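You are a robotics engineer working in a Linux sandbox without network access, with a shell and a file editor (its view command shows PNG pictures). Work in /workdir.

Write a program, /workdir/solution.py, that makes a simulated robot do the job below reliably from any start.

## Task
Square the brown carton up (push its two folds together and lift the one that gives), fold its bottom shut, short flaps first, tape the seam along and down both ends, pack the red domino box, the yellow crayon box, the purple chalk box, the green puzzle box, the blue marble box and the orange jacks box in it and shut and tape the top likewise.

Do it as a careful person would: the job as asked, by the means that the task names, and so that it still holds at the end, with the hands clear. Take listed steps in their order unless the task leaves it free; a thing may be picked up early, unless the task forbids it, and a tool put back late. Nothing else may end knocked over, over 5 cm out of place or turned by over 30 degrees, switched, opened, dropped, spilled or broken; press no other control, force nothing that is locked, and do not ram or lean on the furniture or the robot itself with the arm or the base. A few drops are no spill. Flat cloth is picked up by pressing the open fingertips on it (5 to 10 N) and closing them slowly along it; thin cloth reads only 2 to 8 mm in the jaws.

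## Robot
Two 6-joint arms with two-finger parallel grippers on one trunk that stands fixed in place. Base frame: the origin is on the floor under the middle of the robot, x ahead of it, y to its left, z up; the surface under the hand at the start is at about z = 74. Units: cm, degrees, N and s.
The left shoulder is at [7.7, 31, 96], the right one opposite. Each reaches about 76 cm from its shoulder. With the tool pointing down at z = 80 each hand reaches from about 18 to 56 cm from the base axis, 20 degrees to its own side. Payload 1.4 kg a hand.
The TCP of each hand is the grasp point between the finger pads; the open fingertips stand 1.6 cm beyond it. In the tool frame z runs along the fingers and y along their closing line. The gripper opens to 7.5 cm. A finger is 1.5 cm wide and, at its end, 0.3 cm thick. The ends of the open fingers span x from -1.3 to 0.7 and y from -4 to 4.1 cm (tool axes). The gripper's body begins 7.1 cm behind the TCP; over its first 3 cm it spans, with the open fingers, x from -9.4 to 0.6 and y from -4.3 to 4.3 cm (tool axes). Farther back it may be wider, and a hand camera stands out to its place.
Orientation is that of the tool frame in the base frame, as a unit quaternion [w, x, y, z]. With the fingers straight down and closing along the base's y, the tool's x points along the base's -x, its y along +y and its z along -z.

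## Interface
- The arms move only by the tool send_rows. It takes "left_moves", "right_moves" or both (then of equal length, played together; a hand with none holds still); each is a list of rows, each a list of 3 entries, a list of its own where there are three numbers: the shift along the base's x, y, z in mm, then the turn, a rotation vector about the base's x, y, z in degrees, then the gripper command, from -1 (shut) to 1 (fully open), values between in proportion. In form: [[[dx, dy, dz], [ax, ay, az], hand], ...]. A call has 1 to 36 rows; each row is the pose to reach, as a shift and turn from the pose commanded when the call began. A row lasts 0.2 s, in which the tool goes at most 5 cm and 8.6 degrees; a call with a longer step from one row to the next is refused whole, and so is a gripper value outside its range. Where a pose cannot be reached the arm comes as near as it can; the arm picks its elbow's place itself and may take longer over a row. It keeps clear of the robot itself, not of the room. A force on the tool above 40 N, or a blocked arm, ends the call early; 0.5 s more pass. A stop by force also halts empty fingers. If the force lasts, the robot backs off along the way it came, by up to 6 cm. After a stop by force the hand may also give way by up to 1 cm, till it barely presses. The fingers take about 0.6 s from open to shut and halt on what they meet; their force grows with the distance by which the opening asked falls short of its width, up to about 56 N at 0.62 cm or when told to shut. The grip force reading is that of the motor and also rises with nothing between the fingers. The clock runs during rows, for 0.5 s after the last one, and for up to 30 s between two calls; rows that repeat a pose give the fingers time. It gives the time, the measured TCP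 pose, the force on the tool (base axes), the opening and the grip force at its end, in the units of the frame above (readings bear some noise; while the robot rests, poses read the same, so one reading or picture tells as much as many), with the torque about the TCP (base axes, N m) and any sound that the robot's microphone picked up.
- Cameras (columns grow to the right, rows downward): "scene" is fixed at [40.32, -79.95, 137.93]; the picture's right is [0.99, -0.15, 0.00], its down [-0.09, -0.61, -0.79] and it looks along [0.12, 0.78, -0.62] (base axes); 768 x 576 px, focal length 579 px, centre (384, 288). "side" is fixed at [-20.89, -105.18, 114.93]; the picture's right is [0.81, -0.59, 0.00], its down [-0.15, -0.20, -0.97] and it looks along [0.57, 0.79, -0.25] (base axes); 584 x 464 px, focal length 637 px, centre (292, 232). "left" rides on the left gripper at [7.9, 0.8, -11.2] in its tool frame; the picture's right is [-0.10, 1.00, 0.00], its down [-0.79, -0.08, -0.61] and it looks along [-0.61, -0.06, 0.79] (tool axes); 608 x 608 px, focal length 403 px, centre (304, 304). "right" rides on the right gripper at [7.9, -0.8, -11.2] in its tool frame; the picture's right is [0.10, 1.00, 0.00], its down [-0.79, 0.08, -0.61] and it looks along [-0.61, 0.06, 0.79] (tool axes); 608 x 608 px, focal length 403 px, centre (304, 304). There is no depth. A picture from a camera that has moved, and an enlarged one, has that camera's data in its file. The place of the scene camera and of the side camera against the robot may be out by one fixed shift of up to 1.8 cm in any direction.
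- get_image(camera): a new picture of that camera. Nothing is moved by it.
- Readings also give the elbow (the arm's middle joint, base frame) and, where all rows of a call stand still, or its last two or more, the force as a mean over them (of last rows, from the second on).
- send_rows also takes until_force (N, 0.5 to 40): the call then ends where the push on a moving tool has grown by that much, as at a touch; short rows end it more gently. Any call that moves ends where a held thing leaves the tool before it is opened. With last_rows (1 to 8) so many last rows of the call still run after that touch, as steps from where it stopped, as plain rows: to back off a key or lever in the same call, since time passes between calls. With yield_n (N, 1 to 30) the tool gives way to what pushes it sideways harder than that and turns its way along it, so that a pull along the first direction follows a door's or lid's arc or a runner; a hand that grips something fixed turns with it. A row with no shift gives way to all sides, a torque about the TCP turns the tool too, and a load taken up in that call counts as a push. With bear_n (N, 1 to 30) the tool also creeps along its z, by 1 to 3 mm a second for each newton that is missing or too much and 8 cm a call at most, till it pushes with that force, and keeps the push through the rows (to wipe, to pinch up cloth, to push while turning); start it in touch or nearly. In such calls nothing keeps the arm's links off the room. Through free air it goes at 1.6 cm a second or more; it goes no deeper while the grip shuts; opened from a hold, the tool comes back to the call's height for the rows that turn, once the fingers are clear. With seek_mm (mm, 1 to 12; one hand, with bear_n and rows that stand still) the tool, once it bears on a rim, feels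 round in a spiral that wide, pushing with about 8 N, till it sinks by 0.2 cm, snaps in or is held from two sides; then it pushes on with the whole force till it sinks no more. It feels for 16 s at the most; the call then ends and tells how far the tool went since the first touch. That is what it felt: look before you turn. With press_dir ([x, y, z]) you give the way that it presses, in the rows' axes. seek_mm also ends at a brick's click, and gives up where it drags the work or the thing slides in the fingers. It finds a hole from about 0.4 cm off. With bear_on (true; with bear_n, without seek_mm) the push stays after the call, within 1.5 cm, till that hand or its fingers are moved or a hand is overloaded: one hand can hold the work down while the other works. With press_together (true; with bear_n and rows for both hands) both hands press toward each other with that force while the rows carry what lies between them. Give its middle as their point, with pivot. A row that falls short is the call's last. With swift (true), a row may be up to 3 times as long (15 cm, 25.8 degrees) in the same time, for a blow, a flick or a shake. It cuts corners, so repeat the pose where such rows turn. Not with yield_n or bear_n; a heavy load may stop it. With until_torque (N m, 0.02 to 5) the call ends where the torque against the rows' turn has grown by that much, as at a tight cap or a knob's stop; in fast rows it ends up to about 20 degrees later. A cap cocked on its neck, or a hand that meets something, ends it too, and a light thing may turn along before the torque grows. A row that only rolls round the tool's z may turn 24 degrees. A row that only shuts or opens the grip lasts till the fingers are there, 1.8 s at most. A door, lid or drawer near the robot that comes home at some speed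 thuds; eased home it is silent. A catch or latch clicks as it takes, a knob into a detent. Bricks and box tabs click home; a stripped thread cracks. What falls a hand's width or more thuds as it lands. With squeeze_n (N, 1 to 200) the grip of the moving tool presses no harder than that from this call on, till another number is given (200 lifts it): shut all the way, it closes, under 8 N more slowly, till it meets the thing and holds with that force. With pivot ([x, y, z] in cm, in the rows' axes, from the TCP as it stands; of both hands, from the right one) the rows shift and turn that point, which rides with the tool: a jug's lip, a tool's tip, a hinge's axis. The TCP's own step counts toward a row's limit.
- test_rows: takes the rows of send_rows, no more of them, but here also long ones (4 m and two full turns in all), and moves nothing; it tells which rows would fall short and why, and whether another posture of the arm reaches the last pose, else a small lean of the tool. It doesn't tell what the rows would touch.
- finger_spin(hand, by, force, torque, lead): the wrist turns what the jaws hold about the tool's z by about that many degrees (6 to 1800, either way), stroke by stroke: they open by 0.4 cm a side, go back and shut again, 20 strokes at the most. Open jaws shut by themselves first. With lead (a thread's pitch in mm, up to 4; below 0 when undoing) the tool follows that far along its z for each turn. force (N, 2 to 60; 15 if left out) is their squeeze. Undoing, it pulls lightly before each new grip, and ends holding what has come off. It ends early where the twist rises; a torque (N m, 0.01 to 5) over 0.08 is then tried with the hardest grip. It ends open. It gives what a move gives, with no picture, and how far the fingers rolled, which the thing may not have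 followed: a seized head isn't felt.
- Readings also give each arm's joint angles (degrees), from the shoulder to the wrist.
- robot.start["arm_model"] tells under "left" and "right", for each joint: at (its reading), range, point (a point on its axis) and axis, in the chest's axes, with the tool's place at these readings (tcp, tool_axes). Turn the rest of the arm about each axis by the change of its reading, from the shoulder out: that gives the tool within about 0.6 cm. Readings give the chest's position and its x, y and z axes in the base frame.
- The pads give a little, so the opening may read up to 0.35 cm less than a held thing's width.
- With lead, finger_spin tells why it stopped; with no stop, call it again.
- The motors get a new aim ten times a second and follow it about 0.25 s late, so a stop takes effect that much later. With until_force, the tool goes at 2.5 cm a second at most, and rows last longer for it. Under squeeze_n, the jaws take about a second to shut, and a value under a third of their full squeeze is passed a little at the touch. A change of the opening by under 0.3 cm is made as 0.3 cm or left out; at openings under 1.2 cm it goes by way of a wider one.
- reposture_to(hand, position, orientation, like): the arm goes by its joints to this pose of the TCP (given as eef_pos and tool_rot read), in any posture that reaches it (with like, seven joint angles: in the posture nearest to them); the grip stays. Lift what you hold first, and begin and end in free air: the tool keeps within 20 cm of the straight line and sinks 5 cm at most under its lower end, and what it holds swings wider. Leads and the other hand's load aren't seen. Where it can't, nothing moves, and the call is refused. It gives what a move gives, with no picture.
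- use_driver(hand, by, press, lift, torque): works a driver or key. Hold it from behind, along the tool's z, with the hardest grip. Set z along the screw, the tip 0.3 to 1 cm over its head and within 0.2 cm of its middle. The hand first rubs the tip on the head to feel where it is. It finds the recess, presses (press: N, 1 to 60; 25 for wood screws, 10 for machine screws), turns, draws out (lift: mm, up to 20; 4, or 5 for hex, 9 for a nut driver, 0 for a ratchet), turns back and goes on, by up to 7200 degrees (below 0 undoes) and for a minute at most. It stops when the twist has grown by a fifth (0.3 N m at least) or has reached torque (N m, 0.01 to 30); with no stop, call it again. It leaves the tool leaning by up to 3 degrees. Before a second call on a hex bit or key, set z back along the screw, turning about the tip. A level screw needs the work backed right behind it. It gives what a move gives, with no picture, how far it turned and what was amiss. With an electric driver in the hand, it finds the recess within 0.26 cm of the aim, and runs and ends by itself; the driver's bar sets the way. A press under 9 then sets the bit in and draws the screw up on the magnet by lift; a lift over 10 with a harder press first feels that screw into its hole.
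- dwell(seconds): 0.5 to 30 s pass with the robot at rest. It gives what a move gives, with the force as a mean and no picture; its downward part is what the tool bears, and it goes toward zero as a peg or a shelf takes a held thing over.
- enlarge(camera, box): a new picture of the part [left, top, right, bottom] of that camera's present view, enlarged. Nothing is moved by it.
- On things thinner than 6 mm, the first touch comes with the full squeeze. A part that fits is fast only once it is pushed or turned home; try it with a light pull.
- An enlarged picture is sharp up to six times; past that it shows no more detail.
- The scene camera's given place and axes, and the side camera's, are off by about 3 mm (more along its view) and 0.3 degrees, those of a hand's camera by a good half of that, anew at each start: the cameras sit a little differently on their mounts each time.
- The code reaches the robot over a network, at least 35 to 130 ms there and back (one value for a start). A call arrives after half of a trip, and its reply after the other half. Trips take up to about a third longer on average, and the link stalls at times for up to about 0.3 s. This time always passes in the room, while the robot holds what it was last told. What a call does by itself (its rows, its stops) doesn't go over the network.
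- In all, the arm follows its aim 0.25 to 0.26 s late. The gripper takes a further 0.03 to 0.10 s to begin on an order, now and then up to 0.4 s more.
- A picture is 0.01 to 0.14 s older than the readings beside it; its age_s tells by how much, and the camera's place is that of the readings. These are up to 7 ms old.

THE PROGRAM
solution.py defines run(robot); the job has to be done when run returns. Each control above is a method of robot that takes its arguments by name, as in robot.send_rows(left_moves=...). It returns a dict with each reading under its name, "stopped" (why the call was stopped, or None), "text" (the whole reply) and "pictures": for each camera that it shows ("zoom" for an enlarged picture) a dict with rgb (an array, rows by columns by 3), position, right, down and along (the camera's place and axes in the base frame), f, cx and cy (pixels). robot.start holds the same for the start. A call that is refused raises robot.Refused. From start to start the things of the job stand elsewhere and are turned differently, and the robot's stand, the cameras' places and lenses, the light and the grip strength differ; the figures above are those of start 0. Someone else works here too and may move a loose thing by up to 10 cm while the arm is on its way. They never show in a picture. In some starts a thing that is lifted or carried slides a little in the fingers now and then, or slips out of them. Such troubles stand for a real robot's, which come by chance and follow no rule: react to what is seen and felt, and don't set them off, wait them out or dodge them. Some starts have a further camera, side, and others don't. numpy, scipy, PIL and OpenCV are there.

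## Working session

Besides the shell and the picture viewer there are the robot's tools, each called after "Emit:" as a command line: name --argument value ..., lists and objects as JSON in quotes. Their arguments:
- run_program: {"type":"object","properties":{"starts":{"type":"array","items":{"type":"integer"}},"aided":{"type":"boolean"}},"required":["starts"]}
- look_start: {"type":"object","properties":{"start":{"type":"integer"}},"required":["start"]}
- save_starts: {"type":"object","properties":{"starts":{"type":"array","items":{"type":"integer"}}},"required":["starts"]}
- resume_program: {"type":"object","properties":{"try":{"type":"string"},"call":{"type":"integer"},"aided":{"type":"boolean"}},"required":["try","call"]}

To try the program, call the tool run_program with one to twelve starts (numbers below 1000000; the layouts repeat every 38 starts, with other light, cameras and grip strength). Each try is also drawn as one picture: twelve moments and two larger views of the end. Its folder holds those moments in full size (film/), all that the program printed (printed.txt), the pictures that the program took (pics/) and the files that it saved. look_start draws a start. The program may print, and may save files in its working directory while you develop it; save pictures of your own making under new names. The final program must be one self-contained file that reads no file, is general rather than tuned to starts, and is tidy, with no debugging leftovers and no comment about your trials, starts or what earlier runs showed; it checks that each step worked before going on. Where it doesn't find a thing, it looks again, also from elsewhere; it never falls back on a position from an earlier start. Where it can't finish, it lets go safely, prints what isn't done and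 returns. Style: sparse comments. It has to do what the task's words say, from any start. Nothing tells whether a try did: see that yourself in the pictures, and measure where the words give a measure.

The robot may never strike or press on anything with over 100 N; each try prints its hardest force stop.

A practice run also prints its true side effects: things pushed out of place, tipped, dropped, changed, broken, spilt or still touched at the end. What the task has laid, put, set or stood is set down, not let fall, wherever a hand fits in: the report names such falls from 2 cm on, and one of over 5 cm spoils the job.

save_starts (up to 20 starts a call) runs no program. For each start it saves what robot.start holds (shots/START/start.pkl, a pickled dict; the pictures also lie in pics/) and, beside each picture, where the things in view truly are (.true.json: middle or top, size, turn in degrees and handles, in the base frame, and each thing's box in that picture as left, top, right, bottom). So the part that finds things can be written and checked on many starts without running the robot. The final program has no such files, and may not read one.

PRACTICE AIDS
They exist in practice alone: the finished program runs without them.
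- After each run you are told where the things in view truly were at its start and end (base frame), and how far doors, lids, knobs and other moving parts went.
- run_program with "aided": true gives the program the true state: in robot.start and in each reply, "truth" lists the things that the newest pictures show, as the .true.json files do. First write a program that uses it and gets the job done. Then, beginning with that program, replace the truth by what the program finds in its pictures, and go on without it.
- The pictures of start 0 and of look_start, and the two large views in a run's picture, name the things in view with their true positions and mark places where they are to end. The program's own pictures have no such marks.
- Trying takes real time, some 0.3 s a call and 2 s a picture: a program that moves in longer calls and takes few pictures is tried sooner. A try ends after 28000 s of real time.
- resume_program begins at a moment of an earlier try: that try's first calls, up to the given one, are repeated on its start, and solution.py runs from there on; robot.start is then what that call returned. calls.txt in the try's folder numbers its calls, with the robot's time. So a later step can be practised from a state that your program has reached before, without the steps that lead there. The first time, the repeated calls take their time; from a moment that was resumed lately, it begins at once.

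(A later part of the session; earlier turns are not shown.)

```bash
cd /workdir && cat src2/f_look.py
```

```text
# ---------------------------------------------------------------- finding things

# the colour that gives a thing away, its height and the size of its patch
MARKS = {"carton": ("card", 0.5, 20), "gun": ("tape", 4, 8), **{c: (c, 0.7 * s[2], 4) for c, s in TOYS.items()}}
BENCH = np.array([(x, y, TABLE + 2) for x in (32, 44, 56) for y in range(-50, 40, 12)], float)


class Lookout:
    """Knows where the things are."""

    def __init__(self, robot):
        self.bot = Bot(robot)
        self.things, self.held, self.table_views, self.zones = self.bot.obstacles, {}, [], []
        self.table = self.gun_home = None

    def where(self, name):
        return self.things[name][1]

    def corners(self, name):
        shape, T = self.things[name]
        return apply(T, shape.corners)

    def glance(self, hand, target, away=34.0, side=None, steep=65):
        """A view of the target from the hand's camera, or None if the arm cannot get one."""
        bot, arm, choices = self.bot, self.bot.arm[hand], []
        home = unit((arm.base - target) * (1, 1, 0) if side is None else side)
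        for rise, bearing, far in product((75, 60, 45, 33), (0, 17, -17, 35, -35), (1, 1.3)):
            side = rot(Z, bearing) @ home
            T = watching(target, target + far * away * (side * cosd(rise) + Z * sind(rise)), side)
            q, margin = arm.ik(T)
            if margin > 5 and bot.room(hand, q) > 4:
                choices.append((abs(rise - steep) + abs(bearing) / 3 + 50 * far, T))
        if not choices:
            return None
        bot.travel(hand, min(choices, key=lambda c: c[0])[1])
        return bot.view(hand)

    def patches(self, view, name):
        """Where the view shows the thing's colour, other than on what is known."""
        others = [(s, T) for n, (s, T) in self.things.items() if n in ("gun", "sign") and n != name]
        return [p for p in spots(view, *MARKS[name], 4)
                if all(s.clearance(apply(inv(T), p + 2 * Z)) >= 1 for s, T in others)
                and (name == "carton" or self.table is None or self.table.inset([p]) > (-4 if name in TOYS else -12))]

    def scan(self, view, name, shapes):
        """The best sighting of the thing among the patches of its colour, or None."""
        reach, found = 2 + MARKS[name][2] / 3, []
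        view.cover(TRUNK, 0.5)
        if name in TOYS and self.things["carton"][0].wall > 8:
            view.cover(self.corners("carton"), 0.5)
        for p, shape, yaw in product(self.patches(view, name), shapes, range(0, 180 if name in TOYS else 360, 90)):
            seen = locate([view], shape, placed(*p[:2], yaw), reach + 2 * (shape in FALLEN_GUNS), 45)
            if self.table is None and name == "carton":
                # the camera's height is not yet known well
                seen = Sighting([view], shape, seen.T, move=floated, doubt=(3, 3, 30, 0.3))
                seen.T[2, 3] = TABLE
            if seen.sure and (name != "gun" or seen.shown > 0.65):
                found.append(seen)
        return max(found, key=lambda s: s.merit, default=None)

    def sweep(self, hands, near):
        """Views of the table: the scene camera's, then the hands', nearest first."""
        self.bot.stand_back(BENCH if near is None else near + 6 * np.vstack([np.eye(3), -np.eye(3)[:2]]))
        yield self.bot.view("scene", vec(46, 8, TABLE) if near is None else near, 32)
        yield self.bot.view("scene")
        targets = [(h, vec(x, y * self.bot.arm[h].side, TABLE))
                   for h, y, x in product(hands, (15, 55, 35, -5, 72), (42, 62))]
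        if near is not None:
            targets = [(hands[0], near)] + sorted(targets, key=lambda t: np.linalg.norm(t[1] - near))
        for hand, target in targets:
            self.bot.stand_back(target[None], [OTHER[hand]])
            view = self.bot.idle([hand]) and self.glance(hand, target)
            if view:
                yield view

    def search(self, name, shapes, hands=HANDS):
        near, tried = self.where(name)[:3, 3] if name in self.things else None, []
        self.bot.shut(*(h for h in self.bot.idle() if h not in self.held))
        for view in self.sweep(hands, near):
            seen = self.scan(view, name, shapes)
            for p in self.patches(view, name)[:2] if view.camera in HANDS else []:
                if not seen and all(np.linalg.norm(p - q) > 6 for q in tried):
                    tried.append(p)
                    closer = self.glance(view.camera, p + 4 * Z, 40)
                    seen = closer and self.scan(closer, name, shapes)
            if seen:
                self.things[name] = seen.shape, seen.T
                return
        raise Failure(f"the {name} is not to be found")

    def see_carton(self, shapes=None, guess=None, reach=1.5, turn=5.0, free=(), views=()):
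        """Finds the carton near the guess, in the likeliest of these shapes. The free hands may go and look."""
        bot = self.bot
        shapes, guess = shapes or [self.things["carton"][0]], self.where("carton") if guess is None else guess
        middle = guess[:3, 3] + shapes[0].middle * Z
        bot.stand_back(apply(guess, shapes[0].corners[::3]), free)
        views = [bot.view("scene", middle, 21 + reach), *views]

        def best(reach, turn):
            return max((locate(views, shape, guess, reach, turn) for shape in shapes), key=lambda s: s.merit)

        seen = best(reach, turn)
        if not seen.sure or seen.share < 0.8 or seen.doubt > 0.15:
            idle = [h for h in bot.idle() if all(v.camera != h for v in views)]
            views += filter(None, (self.glance(h, middle, 40) if h in free else bot.view(h) for h in idle))
            seen = best(reach, turn)
        if not seen.fair or seen.merit < 0.8:
            views[0] = bot.view("scene", middle, 36)
            near, far = best(reach, turn), best(14, 60)
            if far.fair and (not seen.fair or far.merit > near.merit + 0.1):
                seen = far
        expect(seen.fair, "the carton is not to be seen as it should be")
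        self.things["carton"] = seen.shape, seen.T
        return views

    def calibrate(self):
        """Takes the flat carton as a target, to learn where the hands and the cameras truly are."""
        bot = self.bot

        def fit(view):
            view.cover(TRUNK, 0.5)
            spread = resect(view, FLAT, T, 2 if view.camera == "scene" else 6)
            view.shrink()
            return view, spread

        for _ in range(3):
            self.search("carton", [FLAT])
            bot.stand_back(self.corners("carton")[::3])
            T = self.where("carton")
            fits = [fit(bot.view("scene", T[:3, 3], 26))]
            sign = locate([bot.view("scene")], SIGN, pose(T[:3, 3] + 24 * X), 26, 45)
            if sign.sure:
                self.things["sign"] = SIGN, sign.T
            for hand in HANDS:
                for U in viewpoints(bot, hand, T[:3, 3], 8):
                    bot.make_way(hand, U)
                    bot.travel(hand, U)
                    fits.append(fit(bot.view(hand)))
                bot.stand_back(self.corners("carton")[::3], [hand])
            fits.append(fit(bot.view("scene", T[:3, 3], 26)))
            views, fits = [v for v, _ in fits], [(v, cov) for v, cov in fits if cov is not None]
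            expect(len(fits) > 3, "the cameras do not show the carton where it was found")
            T, misfit = adjust(bot, fits, T)
            good = [v.camera for (v, _), m in zip(fits, misfit) if m < 6]
            if good.count("scene") == 2 and min(good.count(h) for h in HANDS) >= 5:
                break
        else:
            raise Failure("the cameras and the arms do not agree")
        for h, arm in bot.arm.items():
            arm.goal, arm.turning = bot.read(h), bot.joints(h)
        for view in views:
            view.T = bot.lens(view)
        self.things["carton"], self.table_views = (FLAT, T), views[::2]

    def survey(self):
        bot = self.bot
        bot.stand_back(BENCH)
        whole, close = bot.view("scene"), bot.view("scene", vec(48, 14, TABLE), 30)
        if "sign" in self.things:
            self.things["sign"] = SIGN, locate([whole], SIGN, self.where("sign"), 4, 4).T
        right = [v for v in (self.glance("right", vec(x, y, TABLE), 40) for x, y in ((58, -58), (38, -62))) if v]
        left = [v for v in (self.glance("left", vec(x, 20, TABLE), 40) for x in (54, 38)) if v]
        self.table = bot.table = Tabletop(self.table_views + [whole] + right + left)
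        for name, views in [("gun", right + [whole])] + [(colour, [close, *left, whole]) for colour in TOYS]:
            shape = GUN if name == "gun" else toy(name, TOYS[name])
            sightings = filter(None, (self.scan(v, name, [shape]) for v in views))
            seen = max(sightings, key=lambda s: s.evidence, default=None)
            if seen:
                self.things[name] = shape, seen.T
            else:
                self.search(name, [shape], HANDS[::-1] if name == "gun" else HANDS)
        self.gun_home = self.where("gun")
```

```bash
cd /workdir && cat src2/g_hand.py
```

```text
# ---------------------------------------------------------------- handling

POSTURES = np.array([aim(leaning(rot(Z, way) @ X, lean), rot(Z, spin) @ X) for lean in (0, 15, 30, 45, 60)
                     for way in range(0, 360 if lean else 1, 30) for spin in range(5, 365, 30)])
TOY_SQUEEZE, TOY_WEIGHT, GUN_WEIGHT = 18, 1.2, 4.5


def both(function, *args, **options):
    return {h: function(h, *args, **options) for h in HANDS}


def each(value):
    return {h: value for h in HANDS}


def backed(T, by=1.0):
    """The pose from which a grip is approached."""
    return shifted(T, by * (4.5 * Z - 3.5 * T[:3, 2]))


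def toy_grip(size, flip, lean, along, depth):
    """The tool's pose in a toy's frame; the fingers lean away from the camera's side, and reach depth below its top."""
    R = rot(Z, flip) @ aim(leaning(X, lean), -X)
    corner = vec(0.7 if lean > 0 else -1.3, 0, 1.6)
    p = reaching((along, 0, 0), R, vec(-0.3, 0, 1.2))[:3, 3] * (1, 1, 0)
    return pose(p + Z * (max(size[2] - depth, 0.4) - (R @ corner)[2]), R)


class Handler(Lookout):
    """Takes things, puts them down and slides the carton."""

    def clearance(self, pts, but=()):
        """How far the points keep from the things."""
        near = [(s, T) for name, (s, T) in self.things.items()
                if name not in but and np.linalg.norm(pts - T[:3, 3], axis=1).min() < (12 if name in TOYS else 40)]
        return min([s.clearance(apply(inv(T), pts)).min() for s, T in near], default=9.0)

    def in_the_way(self, shape, T):
        """Whether a thing at this pose lies where the carton needs room."""
        return any(zone.outside(apply(T, shape.rows[:, 0])).min() < 0 for zone in self.zones)

    def ease(self, hand, T, opening, but=()):
        """How well the hand can come to this grip: at least 0 if it can, and 1 with room to spare."""
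        arm, stations = self.bot.arm[hand], [T, backed(T, 0.4), backed(T)]
        reach = arm.margin(T, stations[2]) - 2
        if reach < 0:
            return reach - 9
        pts = np.vstack([apply(U, outline(opening)) for U in stations[:2]])
        body = pts[np.tile(outline(opening)[:, 2] < -3, 2)]
        ease = min(1.0, reach / 8, self.clearance(pts, but) - 0.25, body[:, 2].min() - TABLE - 1.5)
        return ease if pts[:, 0].min() > TRUNK_FRONT + 5 else min(ease, arm.from_trunk(arm.ik(T)[0]) - 0.7)

    def take(self, hand, name, plan, squeeze, width, weight):
        """Grips a thing and lifts it a little. plan() gives the grip in its frame, the opening, and the grip's skew."""
        bot, arm = self.bot, self.bot.arm[hand]
        for _ in range(4):
            grip, opening, skew = plan()
            shape, T = self.things[name]
            bot.jaws(**{hand: opening}, rows=2)
            bot.make_way(hand, T @ skew @ grip)
            bot.travel(hand, backed(T @ skew @ grip))
            bot.settle(hand, tries=1)
            views = [bot.view(hand)]
            seen = locate(views, shape, T, 1.5, 10)
            # far out, the hand's height is not known well
            seen = max(seen, Sighting(views, shape, seen.T, move=floated, doubt=(3, 3, 30, 0.4)),
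                       key=lambda s: s.share + 0.08 * (s is seen))
            if not seen.sure:
                self.find(name)
                continue
            self.things[name] = shape, placed(*seen.T[:2, 3], yaw_of(seen.T))
            if gap(self.where(name), T)[0] > 1.2 or gap(seen.T, T)[1] > 8:
                continue
            goal = seen.T @ skew @ grip
            bot.move(**{hand: backed(goal, 0.5)})
            bot.settle(hand, within=0.15)
            bot.move(**{hand: goal}, step=1.0)
            bot.settle(hand, within=0.3, tries=2 * int(bot.miss(hand)[2] < 1.5))
            if np.linalg.norm(bot.miss(hand)) < 0.9:
                bot.jaws(**{hand: 0}, squeeze=squeeze, rows=7)
                if abs(bot.width(hand) - width + 0.1) < 0.5:
                    slid_by = inv(skew) @ inv(seen.T) @ bot.read(hand)
                    arm.carry(shape, shifted(grip, (slid_by[:3, 3] - grip[:3, 3]) * (1, 0, 1)), weight)
                    self.held[hand] = name, *self.things.pop(name), opening
                    bot.move(**{hand: shifted(goal, 3.5 * Z)}, step=1.2)
                    return
                bot.jaws(**{hand: opening})
            bot.move(**{hand: backed(goal)})
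            self.find(name)
        raise Missed(f"the {name} cannot be gripped")

    def release(self, hand, T, opening):
        """Lowers what the hand holds till it rests at T, and opens."""
        bot, arm = self.bot, self.bot.arm[hand]
        goal = T @ arm.grip
        bot.move(**{hand: shifted(goal, 1.5 * Z)}, step=1.5)
        bot.settle(hand, tries=2 * int(bot.miss(hand)[2] < 1.0))
        bot.move(**{hand: goal}, step=0.5)
        arm.weight = 0.0
        bot.press(**{hand: -1.0 * Z}, rows=3)
        bot.press(**{hand: 0 * Z}, rows=1)
        bot.jaws(**{hand: opening}, rows=4)
        name, shape, _, _ = self.held.pop(hand)
        self.things[name] = shape, T
        arm.carry()
        arm.trim = np.zeros(6)

    def as_planned(self, name, grip, opening, skew=np.eye(4)):
        """A plan for taking a thing that holds as long as the thing stays as it is now."""
        shape, T = self.things[name]

        def plan():
            if self.things[name][0] is not shape or (np.array(gap(self.where(name), T)) > (2.5, 10)).any():
                raise Moved(f"the {name} has moved")
            return grip, opening, skew

        return plan

    def put(self, hand, T, opening, away=None):
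        bot, arm = self.bot, self.bot.arm[hand]
        goal = T @ arm.grip
        bot.make_way(hand, goal)
        bot.travel(hand, shifted(goal, 4.5 * Z), step=2.5)
        self.release(hand, T, opening)
        bot.move(**{hand: backed(goal) if away is None else shifted(goal, away)}, step=1.5)

    def find(self, name):
        if name == "gun":
            self.search(name, [GUN, *FALLEN_GUNS], HANDS[::-1])
            return
        before = self.where(name)
        self.search(name, toy_sides(name), HANDS if before[1, 3] > 0 else HANDS[::-1])
        shape, T = self.things[name]
        self.things[name] = shape, slid(T, (0, 0, 180 * (T[:3, 0] @ before[:3, 0] < 0)))

    def find_fallen(self, name):
        self.find(name)

    def let_go(self):
        """Eases off, sets down what the hands hold, and looks for what has slipped out of them."""
        bot, fallen = self.bot, []
        for hand, arm in bot.arm.items():
            if hand in self.held:
                bot.jaws(**{hand: 0})
                if bot.width(hand) < 1.0:
                    name, shape, _, _ = self.held.pop(hand)
                    T = bot.read(hand) @ inv(arm.grip)
                    self.things[name] = shape, placed(T[0, 3], T[1, 3], yaw_of(T))
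                    fallen.append(name)
            if hand not in self.held:
                arm.carry()
                bot.jaws(**{hand: max(bot.width(hand), 3.0 * (bot.width(hand) > 0.1))})
            arm.goal, arm.trim = bot.read(hand), np.zeros(6)
            with suppress(Failure):
                bot.press(**{hand: 0 * Z})
        for hand in HANDS:
            bot.back_off(hand)
        for name in fallen:
            self.find_fallen(name)
        for hand, (_, _, T, opening) in list(self.held.items()):
            self.put(hand, T, opening)

    def toy_grips(self, hand, name):
        """Ways to grip the toy, the best first: their merit, the grip, the opening and the skew."""
        (shape, T), found = self.things[name], []
        size, arm = shape.size, self.bot.arm[hand]
        for twist, tilt in ((0, 0), (12, 0), (-12, 0), (0, 9), (0, -9), (12, 9), (-12, 9), (12, -9), (-12, -9)):
            skew = pose(Z * 3 * sind(abs(tilt)), rot(Z, twist) @ rot(X, tilt))
            for flip, lean, along, depth in product((0, 180), (-15, 0, 15, 30, 42, 52), (0, -1, 1), (2.6, 1.6)):
                grip = toy_grip(size, flip, lean, along * (size[0] / 2 - 2.2), depth)
                if arm.margin(T @ skew @ grip) < 2:
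                    continue
                for spare in (2.2, 1.3)[:1 + (twist == 0)]:
                    opening = min(7.5, size[1] + spare + abs(twist) / 20)
                    ease = self.ease(hand, T @ skew @ grip, opening, [name])
                    cost = abs(twist) / 30 + abs(tilt) / 20 + abs(lean) / 150 + abs(along) / 5 - 0.15 * (depth + spare)
                    if ease > -0.4:
                        found.append((min(ease, 0.7) * (1 if ease > 0 else 5) - cost, grip, opening, skew))
            if len(found) > 30 and max(f[0] for f in found) > 1:
                break
        return sorted(found, key=lambda f: -f[0])

    def poking(self, hand, points, but):
        """The hand's poses, all turned alike, with a shut fingertip on each of the points; or None."""
        arm = self.bot.arm[hand]
        away = unit((np.mean(points, 0) - arm.base) * (1, 1, 0))
        for least, lean, spin in product((5, 0.5), (20, 32, 42, 50, 56, 62), (0, 80, -80, 40, -40)):
            R = aim(leaning(away, lean), rot(Z, spin) @ -away)
            poses = [reaching(p, R, vec(0.7 * cosd(spin), 0, 1.6)) for p in points]
            body = np.vstack([apply(T, outline(0.0)[outline(0.0)[:, 2] < -3]) for T in poses])
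            if arm.margin(*poses, shifted(poses[0], 2.5 * Z)) > least:
                trunk = min(arm.from_trunk(arm.ik(T)[0]) for T in poses)
                if body[:, 2].min() > TABLE + 2 and self.clearance(body, but) > 0.8 and trunk > 1:
                    return poses
        return None

    def drag(self, paths, force):
        """Presses the fingertips down on something, and draws it along by their friction."""
        bot = self.bot
        bot.move(**{h: shifted(path[0], 1.3 * Z) for h, path in paths.items()})
        bot.settle(*paths, tries=1)
        bot.move(**{h: path[0] for h, path in paths.items()}, push={h: -force * Z for h in paths}, rows=4)
        bot.move(**{h: path[1:] + path[-1:] for h, path in paths.items()}, step=0.9)
        lags = {h: -bot.miss(h) * (1, 1, 0) for h in paths}
        bot.move(**{h: shifted(path[-1], lags[h]) for h, path in paths.items()}, rows=3)
        bot.move(**{h: path[-1] for h, path in paths.items()}, rows=2)
        bot.move(**{h: shifted(path[-1], 4.5 * Z) for h, path in paths.items()}, push={h: 0 * Z for h in paths}, rows=5)

    def draw_near(self, name):
        """Drags a thing closer that lies beyond a grip, or a toy over onto its face if it stands on a narrow side."""
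        bot, (shape, T) = self.bot, self.things[name]
        hand = min(HANDS, key=lambda h: np.linalg.norm(bot.arm[h].base - T[:3, 3]))
        home = unit((bot.arm[hand].base - T[:3, 3]) * (1, 1, 0))
        ways = [far * rot(Z, a) @ home for far in (9, 6) for a in (0, 25, -25, 50, -50)]
        offsets = (0.5, 1.5) if name in TOYS else (-2.2,)
        if name in TOYS and shape.size != TOYS[name]:
            ways, offsets = [side * (shape.size[2] + 1) * T[:3, 1] for side in (1, -1)], (0.5,)
        ways = [way for way in ways if self.table.inset(self.corners(name) + way) > 1.5]
        ways.sort(key=lambda d: -min(2.0, *(self.clearance(self.corners(name) + t * d, [name]) for t in (0.5, 1))))
        tops = [T[:3, 3] + shape.corners[:, 2].max() * Z + off * home for off in offsets]
        options = ((self.poking(hand, [top, top + way], [name]), way) for way in ways for top in tops)
        path, way = next((option for option in options if option[0]), (None, None))
        expect(path, f"the {name} is out of reach")
        bot.shut(hand)
        bot.make_way(hand, *path)
        bot.travel(hand, shifted(path[0], 4 * Z + 3 * home))
        self.drag({hand: path}, 4 if name in TOYS else 9)
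        self.things[name] = shape, shifted(T, way)
        self.find(name)

    def free_places(self, name, xs, ys, yaws, zones=(), shape=None):
        """Poses on the table for a thing, each with its distance from the others and from the zones."""
        rim, places = (shape or self.things[name][0]).rows[::2, 0], []
        for x, y, yaw in product(xs, ys, yaws):
            T = placed(x, y, yaw)
            pts = apply(T, rim)
            if self.table.inset(pts) > 1.0 and all(zone.outside(pts).min() > 0.7 for zone in zones):
                places.append((self.clearance(pts, [name]), T))
        return places

    def move_toy(self, name, places):
        """Brings a toy to the first of these places that a hand can serve."""
        for _ in range(4):
            options = sorted(((g[0] + 0.2 * (h == "left"), h, *g[1:]) for h in HANDS for g in self.toy_grips(h, name)),
                             key=lambda o: -o[0])[:40]
            choice = next(((o, T) for least in (0.7, 0) for first in (options[:8], options[8:])
                           for place in places() for T in (place, slid(place, (0, 0, 180))) for o in first
                           if self.ease(o[1], T @ o[2], o[3], [name]) >= least), None)
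            if choice is None:
                self.draw_near(name)
                continue
            (_, hand, grip, opening, skew), target = choice
            plan = self.as_planned(name, grip, opening, skew)
            try:
                self.take(hand, name, plan, TOY_SQUEEZE, self.things[name][0].size[1], TOY_WEIGHT)
                return self.put(hand, target, opening)
            except Missed:
                self.draw_near(name)
        raise Failure(f"the {name} box cannot be moved")

    def approach(self, **poses):
        """Brings the hands near the carton, and makes sure that it is still where it was."""
        self.bot.make_way(*next(iter(poses.items())))
        for hand, T in poses.items():
            self.bot.travel(hand, T)
        shape, T = self.things["carton"]
        views = [self.bot.view("scene", T[:3, 3] + shape.middle * Z, 28)] + [self.bot.view(h) for h in poses]
        near, far = locate(views, shape, T, 1, 4), locate(views, shape, T, 10, 12)
        if far.fair and far.merit > near.merit - 0.05:
            if gap(T, far.T)[0] > 1.6 or gap(T, far.T)[1] > 5:
                self.things["carton"] = shape, far.T
                raise Moved("the carton has moved")

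    def lay_out(self, place):
        """Drags the flat carton to a place, with its length across the robot."""
        for _ in range(8):
            T = self.where("carton")
            turn = wrap(-90 - yaw_of(T))
            if np.linalg.norm(T[:2, 3] - place) < 2 and abs(turn) < 5:
                return
            frames = [blend(T, placed(*place, yaw_of(T) + np.clip(turn, -65, 65)), t) for t in np.linspace(0, 1, 7)]
            for bearing, ahead in ((125, 0), (100, 0), (145, 0), (100, 5), (90, 8)):
                way, off = frames[3][:3, :3].T @ rot(Z, bearing) @ X, ahead * T[0, :3] + 0.9 * Z
                paths = {h: self.poking(h, [apply(F, r * way + off) for F in frames], ["carton"])
                         for h, r in (("left", 10), ("right", -8.5))}
                if all(paths.values()):
                    break
            expect(all(paths.values()), "the hands cannot reach the carton")
            self.bot.shut(*HANDS)
            self.approach(**{h: shifted(path[0], 4.5 * Z) for h, path in paths.items()})
            self.drag(paths, 3.5)
            self.things["carton"] = FLAT, frames[-1]
            self.see_carton(reach=3, turn=12, free=HANDS)
        raise Failure("the carton does not slide")

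    def fingering(self, hand, frames, normal, half, height):
        """The hand's poses, one for each frame of the carton, with a fingertip on the middle of this face."""
        arm, top = self.bot.arm[hand], self.things["carton"][0].corners[:, 2].max()
        pts = outline(0.0) - FINGERTIP
        far = np.linalg.norm(pts, axis=1)
        middle = blend(frames[0], frames[-1], 0.5)
        choices = []
        for follow in (1.0, 0.5, 0.0)[:1 + 2 * (gap(frames[0], frames[-1])[1] > 10)]:
            poses, scores, slick = [], [], 0
            for T in frames:
                R = rot(Z, (1 - follow) * wrap(yaw_of(middle) - yaw_of(T))) @ POSTURES
                p = pts @ R.transpose(0, 2, 1)
                z = p[..., 2] + height
                out = -np.where((far < 2.5) & (z < top), p @ normal, 9).min(1)
                room = np.minimum(np.maximum(p @ normal + out[:, None], z - top), z)
                scores.append((room / np.minimum(far, 9).clip(1))[:, far > 2.5].min(1))
                poses.append((R, np.outer(half + out, normal) + height * Z))
                # the finger's edge on the camera's side has next to no friction
                slick += (-R[:, :, 0] @ normal - 0.4).clip(0) / len(frames)
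            for i, score in enumerate(np.min(scores, 0)):
                if score > 0.08:
                    path = [T @ reaching(p[i], R[i]) for T, (R, p) in zip(frames, poses)]
                    choices.append((50 * min(score, 0.4) - 70 * slick[i], path))
        best = (-np.inf, None)
        for score, path in sorted(choices, key=lambda c: -c[0]):
            if score + 15 < best[0]:
                break
            above = shifted(path[0], 5 * Z + 2.5 * frames[0][:3, :3] @ normal)
            after = shifted(path[-1], 2.5 * frames[-1][:3, :3] @ normal)
            merit = score + min(15, arm.margin(path[0], path[-1])) - 3 * abs(path[0][2, 2] + 0.8)
            if merit > best[0] and arm.margin(above, *path) > 2:
                qs = [arm.ik(T)[0] for T in (above, *path, after)]
                room = min(self.clearance(apply(T, outline(0.0)), ["carton"]) for T in path)
                if np.abs(np.diff(qs, axis=0)).max() < 60 and min(map(arm.from_trunk, qs)) > 1:
                    best = max(best, (merit + 10 * min(0, room - 1), path), key=lambda b: b[0])
        return best[1]

    def clamp(self, normal, goal):
        """One stroke: presses the fingertips on two opposite faces and takes the carton to the goal."""
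        bot, (shape, T) = self.bot, self.things["carton"]
        half = (vec(LONG, WIDE, 0) + BOARD) @ np.abs(normal)
        count = 1 + int(np.ceil(max(gap(T, goal)[1] / 23, gap(T, goal)[0] / 12, 1)))
        frames = [blend(T, goal, t) for t in np.linspace(0, 1, count)]
        normals = {"left": normal, "right": -normal}
        paths = {h: self.fingering(h, frames, n, half, shape.middle - 0.7) for h, n in normals.items()}
        if not all(paths.values()):
            return False

        def outward(hand, i):
            return frames[i][:3, :3] @ normals[hand]

        def hands(i, out, up=0.0):
            return {h: shifted(paths[h][i], out * outward(h, i) + up * Z) for h in HANDS}

        def squeeze(i):
            push = {h: -force * outward(h, i) for h in HANDS}
            share = min(bot.arm[h].strength(paths[h][i], 1.3 * push[h]) for h in HANDS)
            return {h: share * push[h] for h in HANDS}

        force = 5 if shape.limp else (3.5 + 0.3 * half) * (1.3 if shape.roll == 90 else 1)
        bot.shut(*HANDS)
        self.approach(**hands(0, 2.5, 5))
        bot.move(**hands(0, 1.5), step=1.5)
        bot.settle(*HANDS)
        bot.move(**hands(0, 0), push=squeeze(0), rows=6)
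        out, i = np.mean([bot.miss(h) @ outward(h, 0) for h in HANDS]), 0
        stations = [(k, 1.0) for k in range(1, count - 1)] + [(count - 1, t) for t in (0.5, 0.8, 1.0)]
        for i, t in stations if abs(out) < 1.3 else []:
            lag = {h: -bot.miss(h) * (1, 1, 0) * (i == count - 1 and t > 0.5) for h in HANDS}
            goals = {h: blend(hands(i - 1, out, 0.8)[h], U, t) for h, U in hands(i, out, 0.8).items()}
            self.things["carton"] = shape, blend(frames[i - 1], frames[i], t)
            bot.move(**{h: shifted(U, lag[h]) for h, U in goals.items()}, step=1.0, turn=4,
                     push={h: (1 - t) * squeeze(i - 1)[h] + t * squeeze(i)[h] for h in HANDS})
        bot.move(**hands(i, out + 0.5), push=each(0 * Z), rows=5)
        bot.move(**{h: [hands(i, 2.5)[h], hands(i, 2.5, 5)[h]] for h in HANDS}, step=1.5)
        self.see_carton(reach=3, turn=12, free=HANDS)
        return True

    def slide(self, place, half_turn=False, within=(1.5, 4.0)):
        """Slides the carton to a place, with its length across the robot."""
        shape, T = self.things["carton"]
        turn = (120 - yaw_of(T)) % 360 - 30 if half_turn else wrap(-90 - yaw_of(T), 180)
        for count in range(10):
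            T = self.where("carton")
            slack = 1 + 0.4 * np.clip(count - 3 * half_turn, 0, 3)
            if np.linalg.norm(T[:2, 3] - place) < slack * within[0] and abs(turn) < slack * within[1]:
                self.things["carton"] = shape, T if T[1, 0] < 0 else slid(T, (0, 0, 180))
                return
            strokes = []
            for normal, most in product((X, -X, Y, -Y)[:4 if shape.roll % 180 else 2], (46, 32, 18)):
                bearing = wrap(yaw_of(T) + atand(normal[1], normal[0]) - 90)
                step = np.clip(bearing + turn, -most, most) - bearing
                if abs(bearing) < 62 and (abs(turn - step) < max(abs(turn) - 8, 0.1) or abs(turn) < within[1]):
                    strokes.append((abs(turn - step) + abs(bearing) / 10, normal, step))
            strokes.sort(key=lambda s: s[0])
            goals = [(n, placed(*(T[:2, 3] + t * (place - T[:2, 3])), yaw_of(T) + step))
                     for t in (1, 0.5) for _, n, step in strokes]
            expect(any(self.clamp(*g) for g in goals), "the hands cannot reach round the carton")
            turn -= wrap(yaw_of(self.where("carton")) - yaw_of(T))
        raise Failure("the carton does not slide")
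```

```bash
cd /workdir && cat src2/h_gun.py
```

```text
# ---------------------------------------------------------------- the tape gun

TAPING_GRIP = pose(HANDLE, aim(leaning(X, 15), X))


def handle_grips():
    """Grips from above for carrying the gun, the steadiest first."""
    for flip, lean, along in product((1, -1), (15, 28, 40, 50, 0, -15, -30, -42), (-9.5, -11.5, -14, -16.5)):
        corner = vec(0.7 if lean * flip >= 0 else -1.3, 0, 1.6)
        grip = reaching((along, HANDLE[1], 0.7), aim(leaning(X, lean), -flip * X), corner)
        if GUN.parts[0].outside(apply(grip, outline(2.2))).min() > 0.3 and grip[0, 3] > -17:
            yield grip


CARRYING_GRIPS = sorted(handle_grips(), key=lambda grip: grip[0, 3] < -16)


class Gunner(Handler):
    """Moves the tape gun, and lays tape with it."""

    def gun_grips(self, T, least=0.0, among=CARRYING_GRIPS):
        return [grip for grip in among if self.ease("right", T @ grip, 5.5, ["gun"]) >= least]

    def move_gun(self, places):
        """Carries the gun to the first of these places that one grip serves, or else to where it is easier to take."""
        now = self.where("gun")
        grips = {least: self.gun_grips(now, least) for least in (0.5, 0)}
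        if not grips[0]:
            return self.draw_near("gun")

        def first(places):
            return next(((grip, T) for T in places for least in grips
                         for grip in self.gun_grips(T, least, grips[least])), None)

        def halfway():
            found = self.free_places("gun", (38, 44, 50), (-48, -54, -60), range(-60, 61, 20))
            found.sort(key=lambda p: abs(yaw_of(p[1]) + 25) / 10 - min(p[0], 4))
            return (T for room, T in found if room > 1.5 and gap(T, now)[1] > 15)

        choice = first(places) or first(halfway())
        expect(choice, "there is no place within reach for the tape gun")
        self.take("right", "gun", self.as_planned("gun", choice[0], 5.5), 200, 2.2, GUN_WEIGHT)
        self.put("right", choice[1], 5.5)
        self.see_gun()

    def tip_gun_over(self):
        """Pushes the gun, which stands on an edge, over onto its plate."""
        bot, (shape, T) = self.bot, self.things["gun"]
        way = -(T @ shape.frame)[:3, 2]
        path = self.poking("right", [apply(T @ shape.frame, 7.8 * Z) + 3.4 * Z], [])
        expect(path, "the fallen tape gun is out of reach")
        bot.shut("right")
        bot.make_way("right", path[0])
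        bot.travel("right", shifted(path[0], 5 * Z - 2 * way))
        bot.move(right=path[0], step=1.5)
        bot.move(right=shifted(path[0], 8.5 * way), step=0.7)
        bot.move(right=shifted(path[0], 4 * way + 7 * Z))
        self.things["gun"] = GUN, shifted(T, 8 * way)
        self.find("gun")

    def turn_gun_up(self):
        """Takes the gun, which lies hub down, by its handle and stands it on the rim of its roll."""
        (shape, now), edge = self.things["gun"], tape_gun(-100, 5)
        grips = [shape.frame @ turned(G, rot(X, 180), (0, HANDLE[1], 2.9)) for G in CARRYING_GRIPS]
        grips = [G for G in grips if self.ease("right", now @ G, 5.5, ["gun"]) >= 0]
        places = self.free_places("gun", np.arange(32, 66, 4), np.arange(-72, -30, 4), range(0, 360, 20), shape=edge)
        places.sort(key=lambda p: np.linalg.norm(p[1][:2, 3] - (45, -55)) - 3 * min(p[0], 7))
        ends = [T @ edge.frame @ inv(shape.frame) for room, T in places if room > 3]
        grip, end = next(((G, T) for least in (0.5, 0) for T in ends for G in grips[:4]
                          if self.ease("right", T @ G, 7.5, ["gun"]) >= least), (None, None))
        if grip is None:
            return self.draw_near("gun")
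        self.take("right", "gun", self.as_planned("gun", grip, 5.5), 200, 2.2, GUN_WEIGHT)
        self.put("right", end, 7.5, away=Z - 7 * (end @ grip)[:3, 2])
        self.find("gun")

    def right_gun(self):
        for _ in range(6):
            if self.things["gun"][0] is GUN:
                return
            self.turn_gun_up() if self.things["gun"][0].roll == 180 else self.tip_gun_over()
        raise Failure("the tape gun does not come to lie on its plate")

    def see_gun(self):
        seen = locate([self.bot.view("right")], GUN, self.where("gun"), 3, 15)
        if seen.sure:
            self.things["gun"] = GUN, seen.T
        else:
            self.find("gun")

    def gun_ready(self, T, least=0.0):
        return self.ease("right", T @ TAPING_GRIP, 5.5, ["gun"]) >= least and not self.in_the_way(GUN, T)

    def stage_gun(self):
        """Lays the gun out of the way, turned so that the wrist can take it for taping."""
        for _ in range(6):
            self.right_gun()
            now = self.where("gun")
            if self.gun_ready(now):
                return
            yaws = 10, 22, 35, -110, -125
            places = self.free_places("gun", np.arange(32, 66, 3), np.arange(-76, -44, 3), yaws, self.zones)
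            near = self.gun_home if gap(now, self.gun_home)[0] > 12 else now
            places.sort(key=lambda p: gap(p[1], near)[0] + gap(p[1], near)[1] / 8 - 3 * min(p[0], 4))
            self.move_gun(T for least in (0.9, 0.3) for room, T in places if room > 1.5 and self.gun_ready(T, least))
        raise Failure("the tape gun cannot be laid ready")

    def return_gun(self):
        if self.gun_home is None:
            return
        for _ in range(6):
            self.right_gun()
            off = gap(*(T @ pose((-4, -1, 0)) for T in (self.where("gun"), self.gun_home)))
            if off[0] < 2 and off[1] < 10:
                return
            self.move_gun([self.gun_home])
        raise Failure("the tape gun is not back in its place")

    def pick_gun(self):
        def plan():
            if self.things["gun"][0] is not GUN or not self.gun_ready(self.where("gun")):
                raise Moved("the tape gun has moved")
            return TAPING_GRIP, 5.5, np.eye(4)

        self.take("right", "gun", plan, 200, 2.2, GUN_WEIGHT)
        self.sit_gun(self.bot.arm["right"].grip)

    def rest_gun(self):
        self.put("right", *self.held["right"][2:])
        self.see_gun()

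    def sit_gun(self, grip):
        self.bot.arm["right"].carry(GUN, grip, GUN_WEIGHT, apply(inv(grip), ROLLER))

    def see_gun_held(self):
        """Sees how the gun, held upright, sits between the pads."""
        bot, arm = self.bot, self.bot.arm["right"]
        views = [bot.view("right")]
        tool = bot.read("right")
        guess = tool @ inv(arm.grip)
        views.append(bot.view("scene", guess[:3, 3], 20))

        def slip(T, x):
            return nudged(tool, x) @ inv(tool) @ T

        def fit(x, z, turn):
            start = slip(guess, vec(x, 0, z, 0, turn, 0))
            return Sighting(views, GUN, start, (1.2, 0.8, 0.5, 0.3, 0.2), slip, (0.5, 0.15, 0.5, 1.5, 5, 1.5))

        seen = max((fit(*x) for x in product((0, -1.2, 1.2), (0, -0.8, 0.8), (0, -7, 7, -16, 16))),
                   key=lambda s: s.share + min(s.count, 80) / 200 - 0.01 * gap(s.T, guess)[1])
        expect(seen.share > 0.5 and seen.count > 25, "the tape gun is not to be seen in the hand")
        self.sit_gun(inv(seen.T) @ tool)

    def strip(self, B, force, midway):
        """Rolls tape up the right end wall and along the seam to past its middle. B lies amid the upper hinges."""
        bot, arm, u = self.bot, self.bot.arm["right"], B[:3, 0]
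        wall, top, aside = LONG + BOARD + 0.9, 1.3, 0.0

        def roller_at(x, z, tilt):
            down, axle = leaning(-u, tilt), np.cross(u, Z)
            R = np.column_stack([down, np.cross(axle, down), axle])
            return reaching(apply(B, (x, aside, z)), R, ROLLER) @ arm.grip

        def go(x, z, tilt=12, push=(0, 0), step=0.6, rows=2, steer=0.6):
            nonlocal aside
            pushes = {"right": push[0] * u + push[1] * Z, "left": bot.arm["left"].push[2] * Z - 0.6 * push[0] * u}
            bot.move(right=roller_at(x, z, tilt), push=pushes, step=step, turn=4, rows=rows)
            at = apply(inv(B), bot.tip("right"))
            aside = np.clip(aside - steer * at[1], -2, 2)
            return at

        def up_the_wall():
            go(wall + 2.5, -6.2, step=1.5, steer=0)
            bot.settle("right")
            bot.heard = ""
            edge, ahead = go(wall, -6.2, push=(-1, 0))[0], 0.0
            for z, share in ((-6.4, 0.6), (-6.4, 1), (-4.6, 1), (-3, 1), (-1.6, 1), (-0.5, 0.9), (top - 0.9, 0.7)):
                at = go(np.clip(edge, wall - 2, wall + 2), z - ahead, push=(-share * force, share * (z < 0)))
                if at[2] > 0:
                    break
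                edge, ahead = at[0], np.clip(ahead + 0.7 * (at[2] - z) * (z > -6), -1, 2)
                expect(abs(edge - wall) < 2.5, "the roller is not on the carton's wall")
            return edge

        bot.travel("right", roller_at(wall + 6, -5, 12), step=2.5)
        self.see_gun_held()
        for shift in (0, 1.5, -3):
            B, aside = B @ pose(shift * Y), 0.0
            edge = up_the_wall()
            if "rip" in bot.heard:
                go(edge - 0.2, top + 1.1, push=(-0.5, 0))
                for rise in (0.9, 2.0, 3.0):
                    if go(edge - 2.1, top + rise)[0] < edge - 1.1:
                        break
                at = go(edge - 2.1, top, push=(-1, -force - 1), rows=5)
                for x, tilt in ((8.5, 15), (6.5, 15), (4.5, 15), (2, 22), (0, 25), (-2, 25)):
                    expect(at[2] > -1.5, "the roller is not on the carton")
                    if x == 2:
                        midway()
                    rips = bot.heard.count("rip")
                    at = go(x, np.clip(at[2], top - 1, top + 1), tilt, push=(-1.5, -force - 3))
                    force = min(force + (bot.heard.count("rip") == rips), 8)
                go(at[0], at[2], 30, steer=0, rows=4)
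                go(at[0], at[2] + 4, 35, steer=0, step=1)
                go(8, 10, 30, step=2, steer=0)
                break
            go(edge, -1, steer=0)
            go(edge + 2.5, -1, steer=0, step=1)
        go(19, 7, 20, step=2, steer=0)
        self.see_gun_held()

    def tape_seen(self, B, views):
        """How far tape runs from the top's right edge: down the end wall, and along the seam."""
        runs = []
        for way, normal, length in ((-Z, X, 7), (-X, Z, 21.5)):
            steps = np.arange(0.8, length, 0.5)
            line = apply(B, (LONG + BOARD) * X + steps[:, None, None] * way + np.outer((-4.5, -1.1, 1.1, 4.5), Y))
            taped = np.zeros(len(steps), bool)
            for view in views:
                if unit(apply(inv(B), view.T[:3, 3]) - LONG * X) @ normal > 0.15:
                    pixels = view.project(line)
                    tint = np.log(view.sample(view.rgb, pixels) + 0.01) @ (1, 0, -1)
                    card = np.where(view.sample(view.free, pixels[:, ::3]) > 0.99, tint[:, ::3], 9).min(1)
                    middle = np.where(view.sample(view.free, pixels[:, 1:3]) > 0.99, tint[:, 1:3], 0).max(1)
                    taped |= (middle > card + 0.2) & (card > 0.1)
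            bare = ~(taped[:-1] | taped[1:])
            runs.append(steps[np.append(bare, True).argmax()])
        return runs
```

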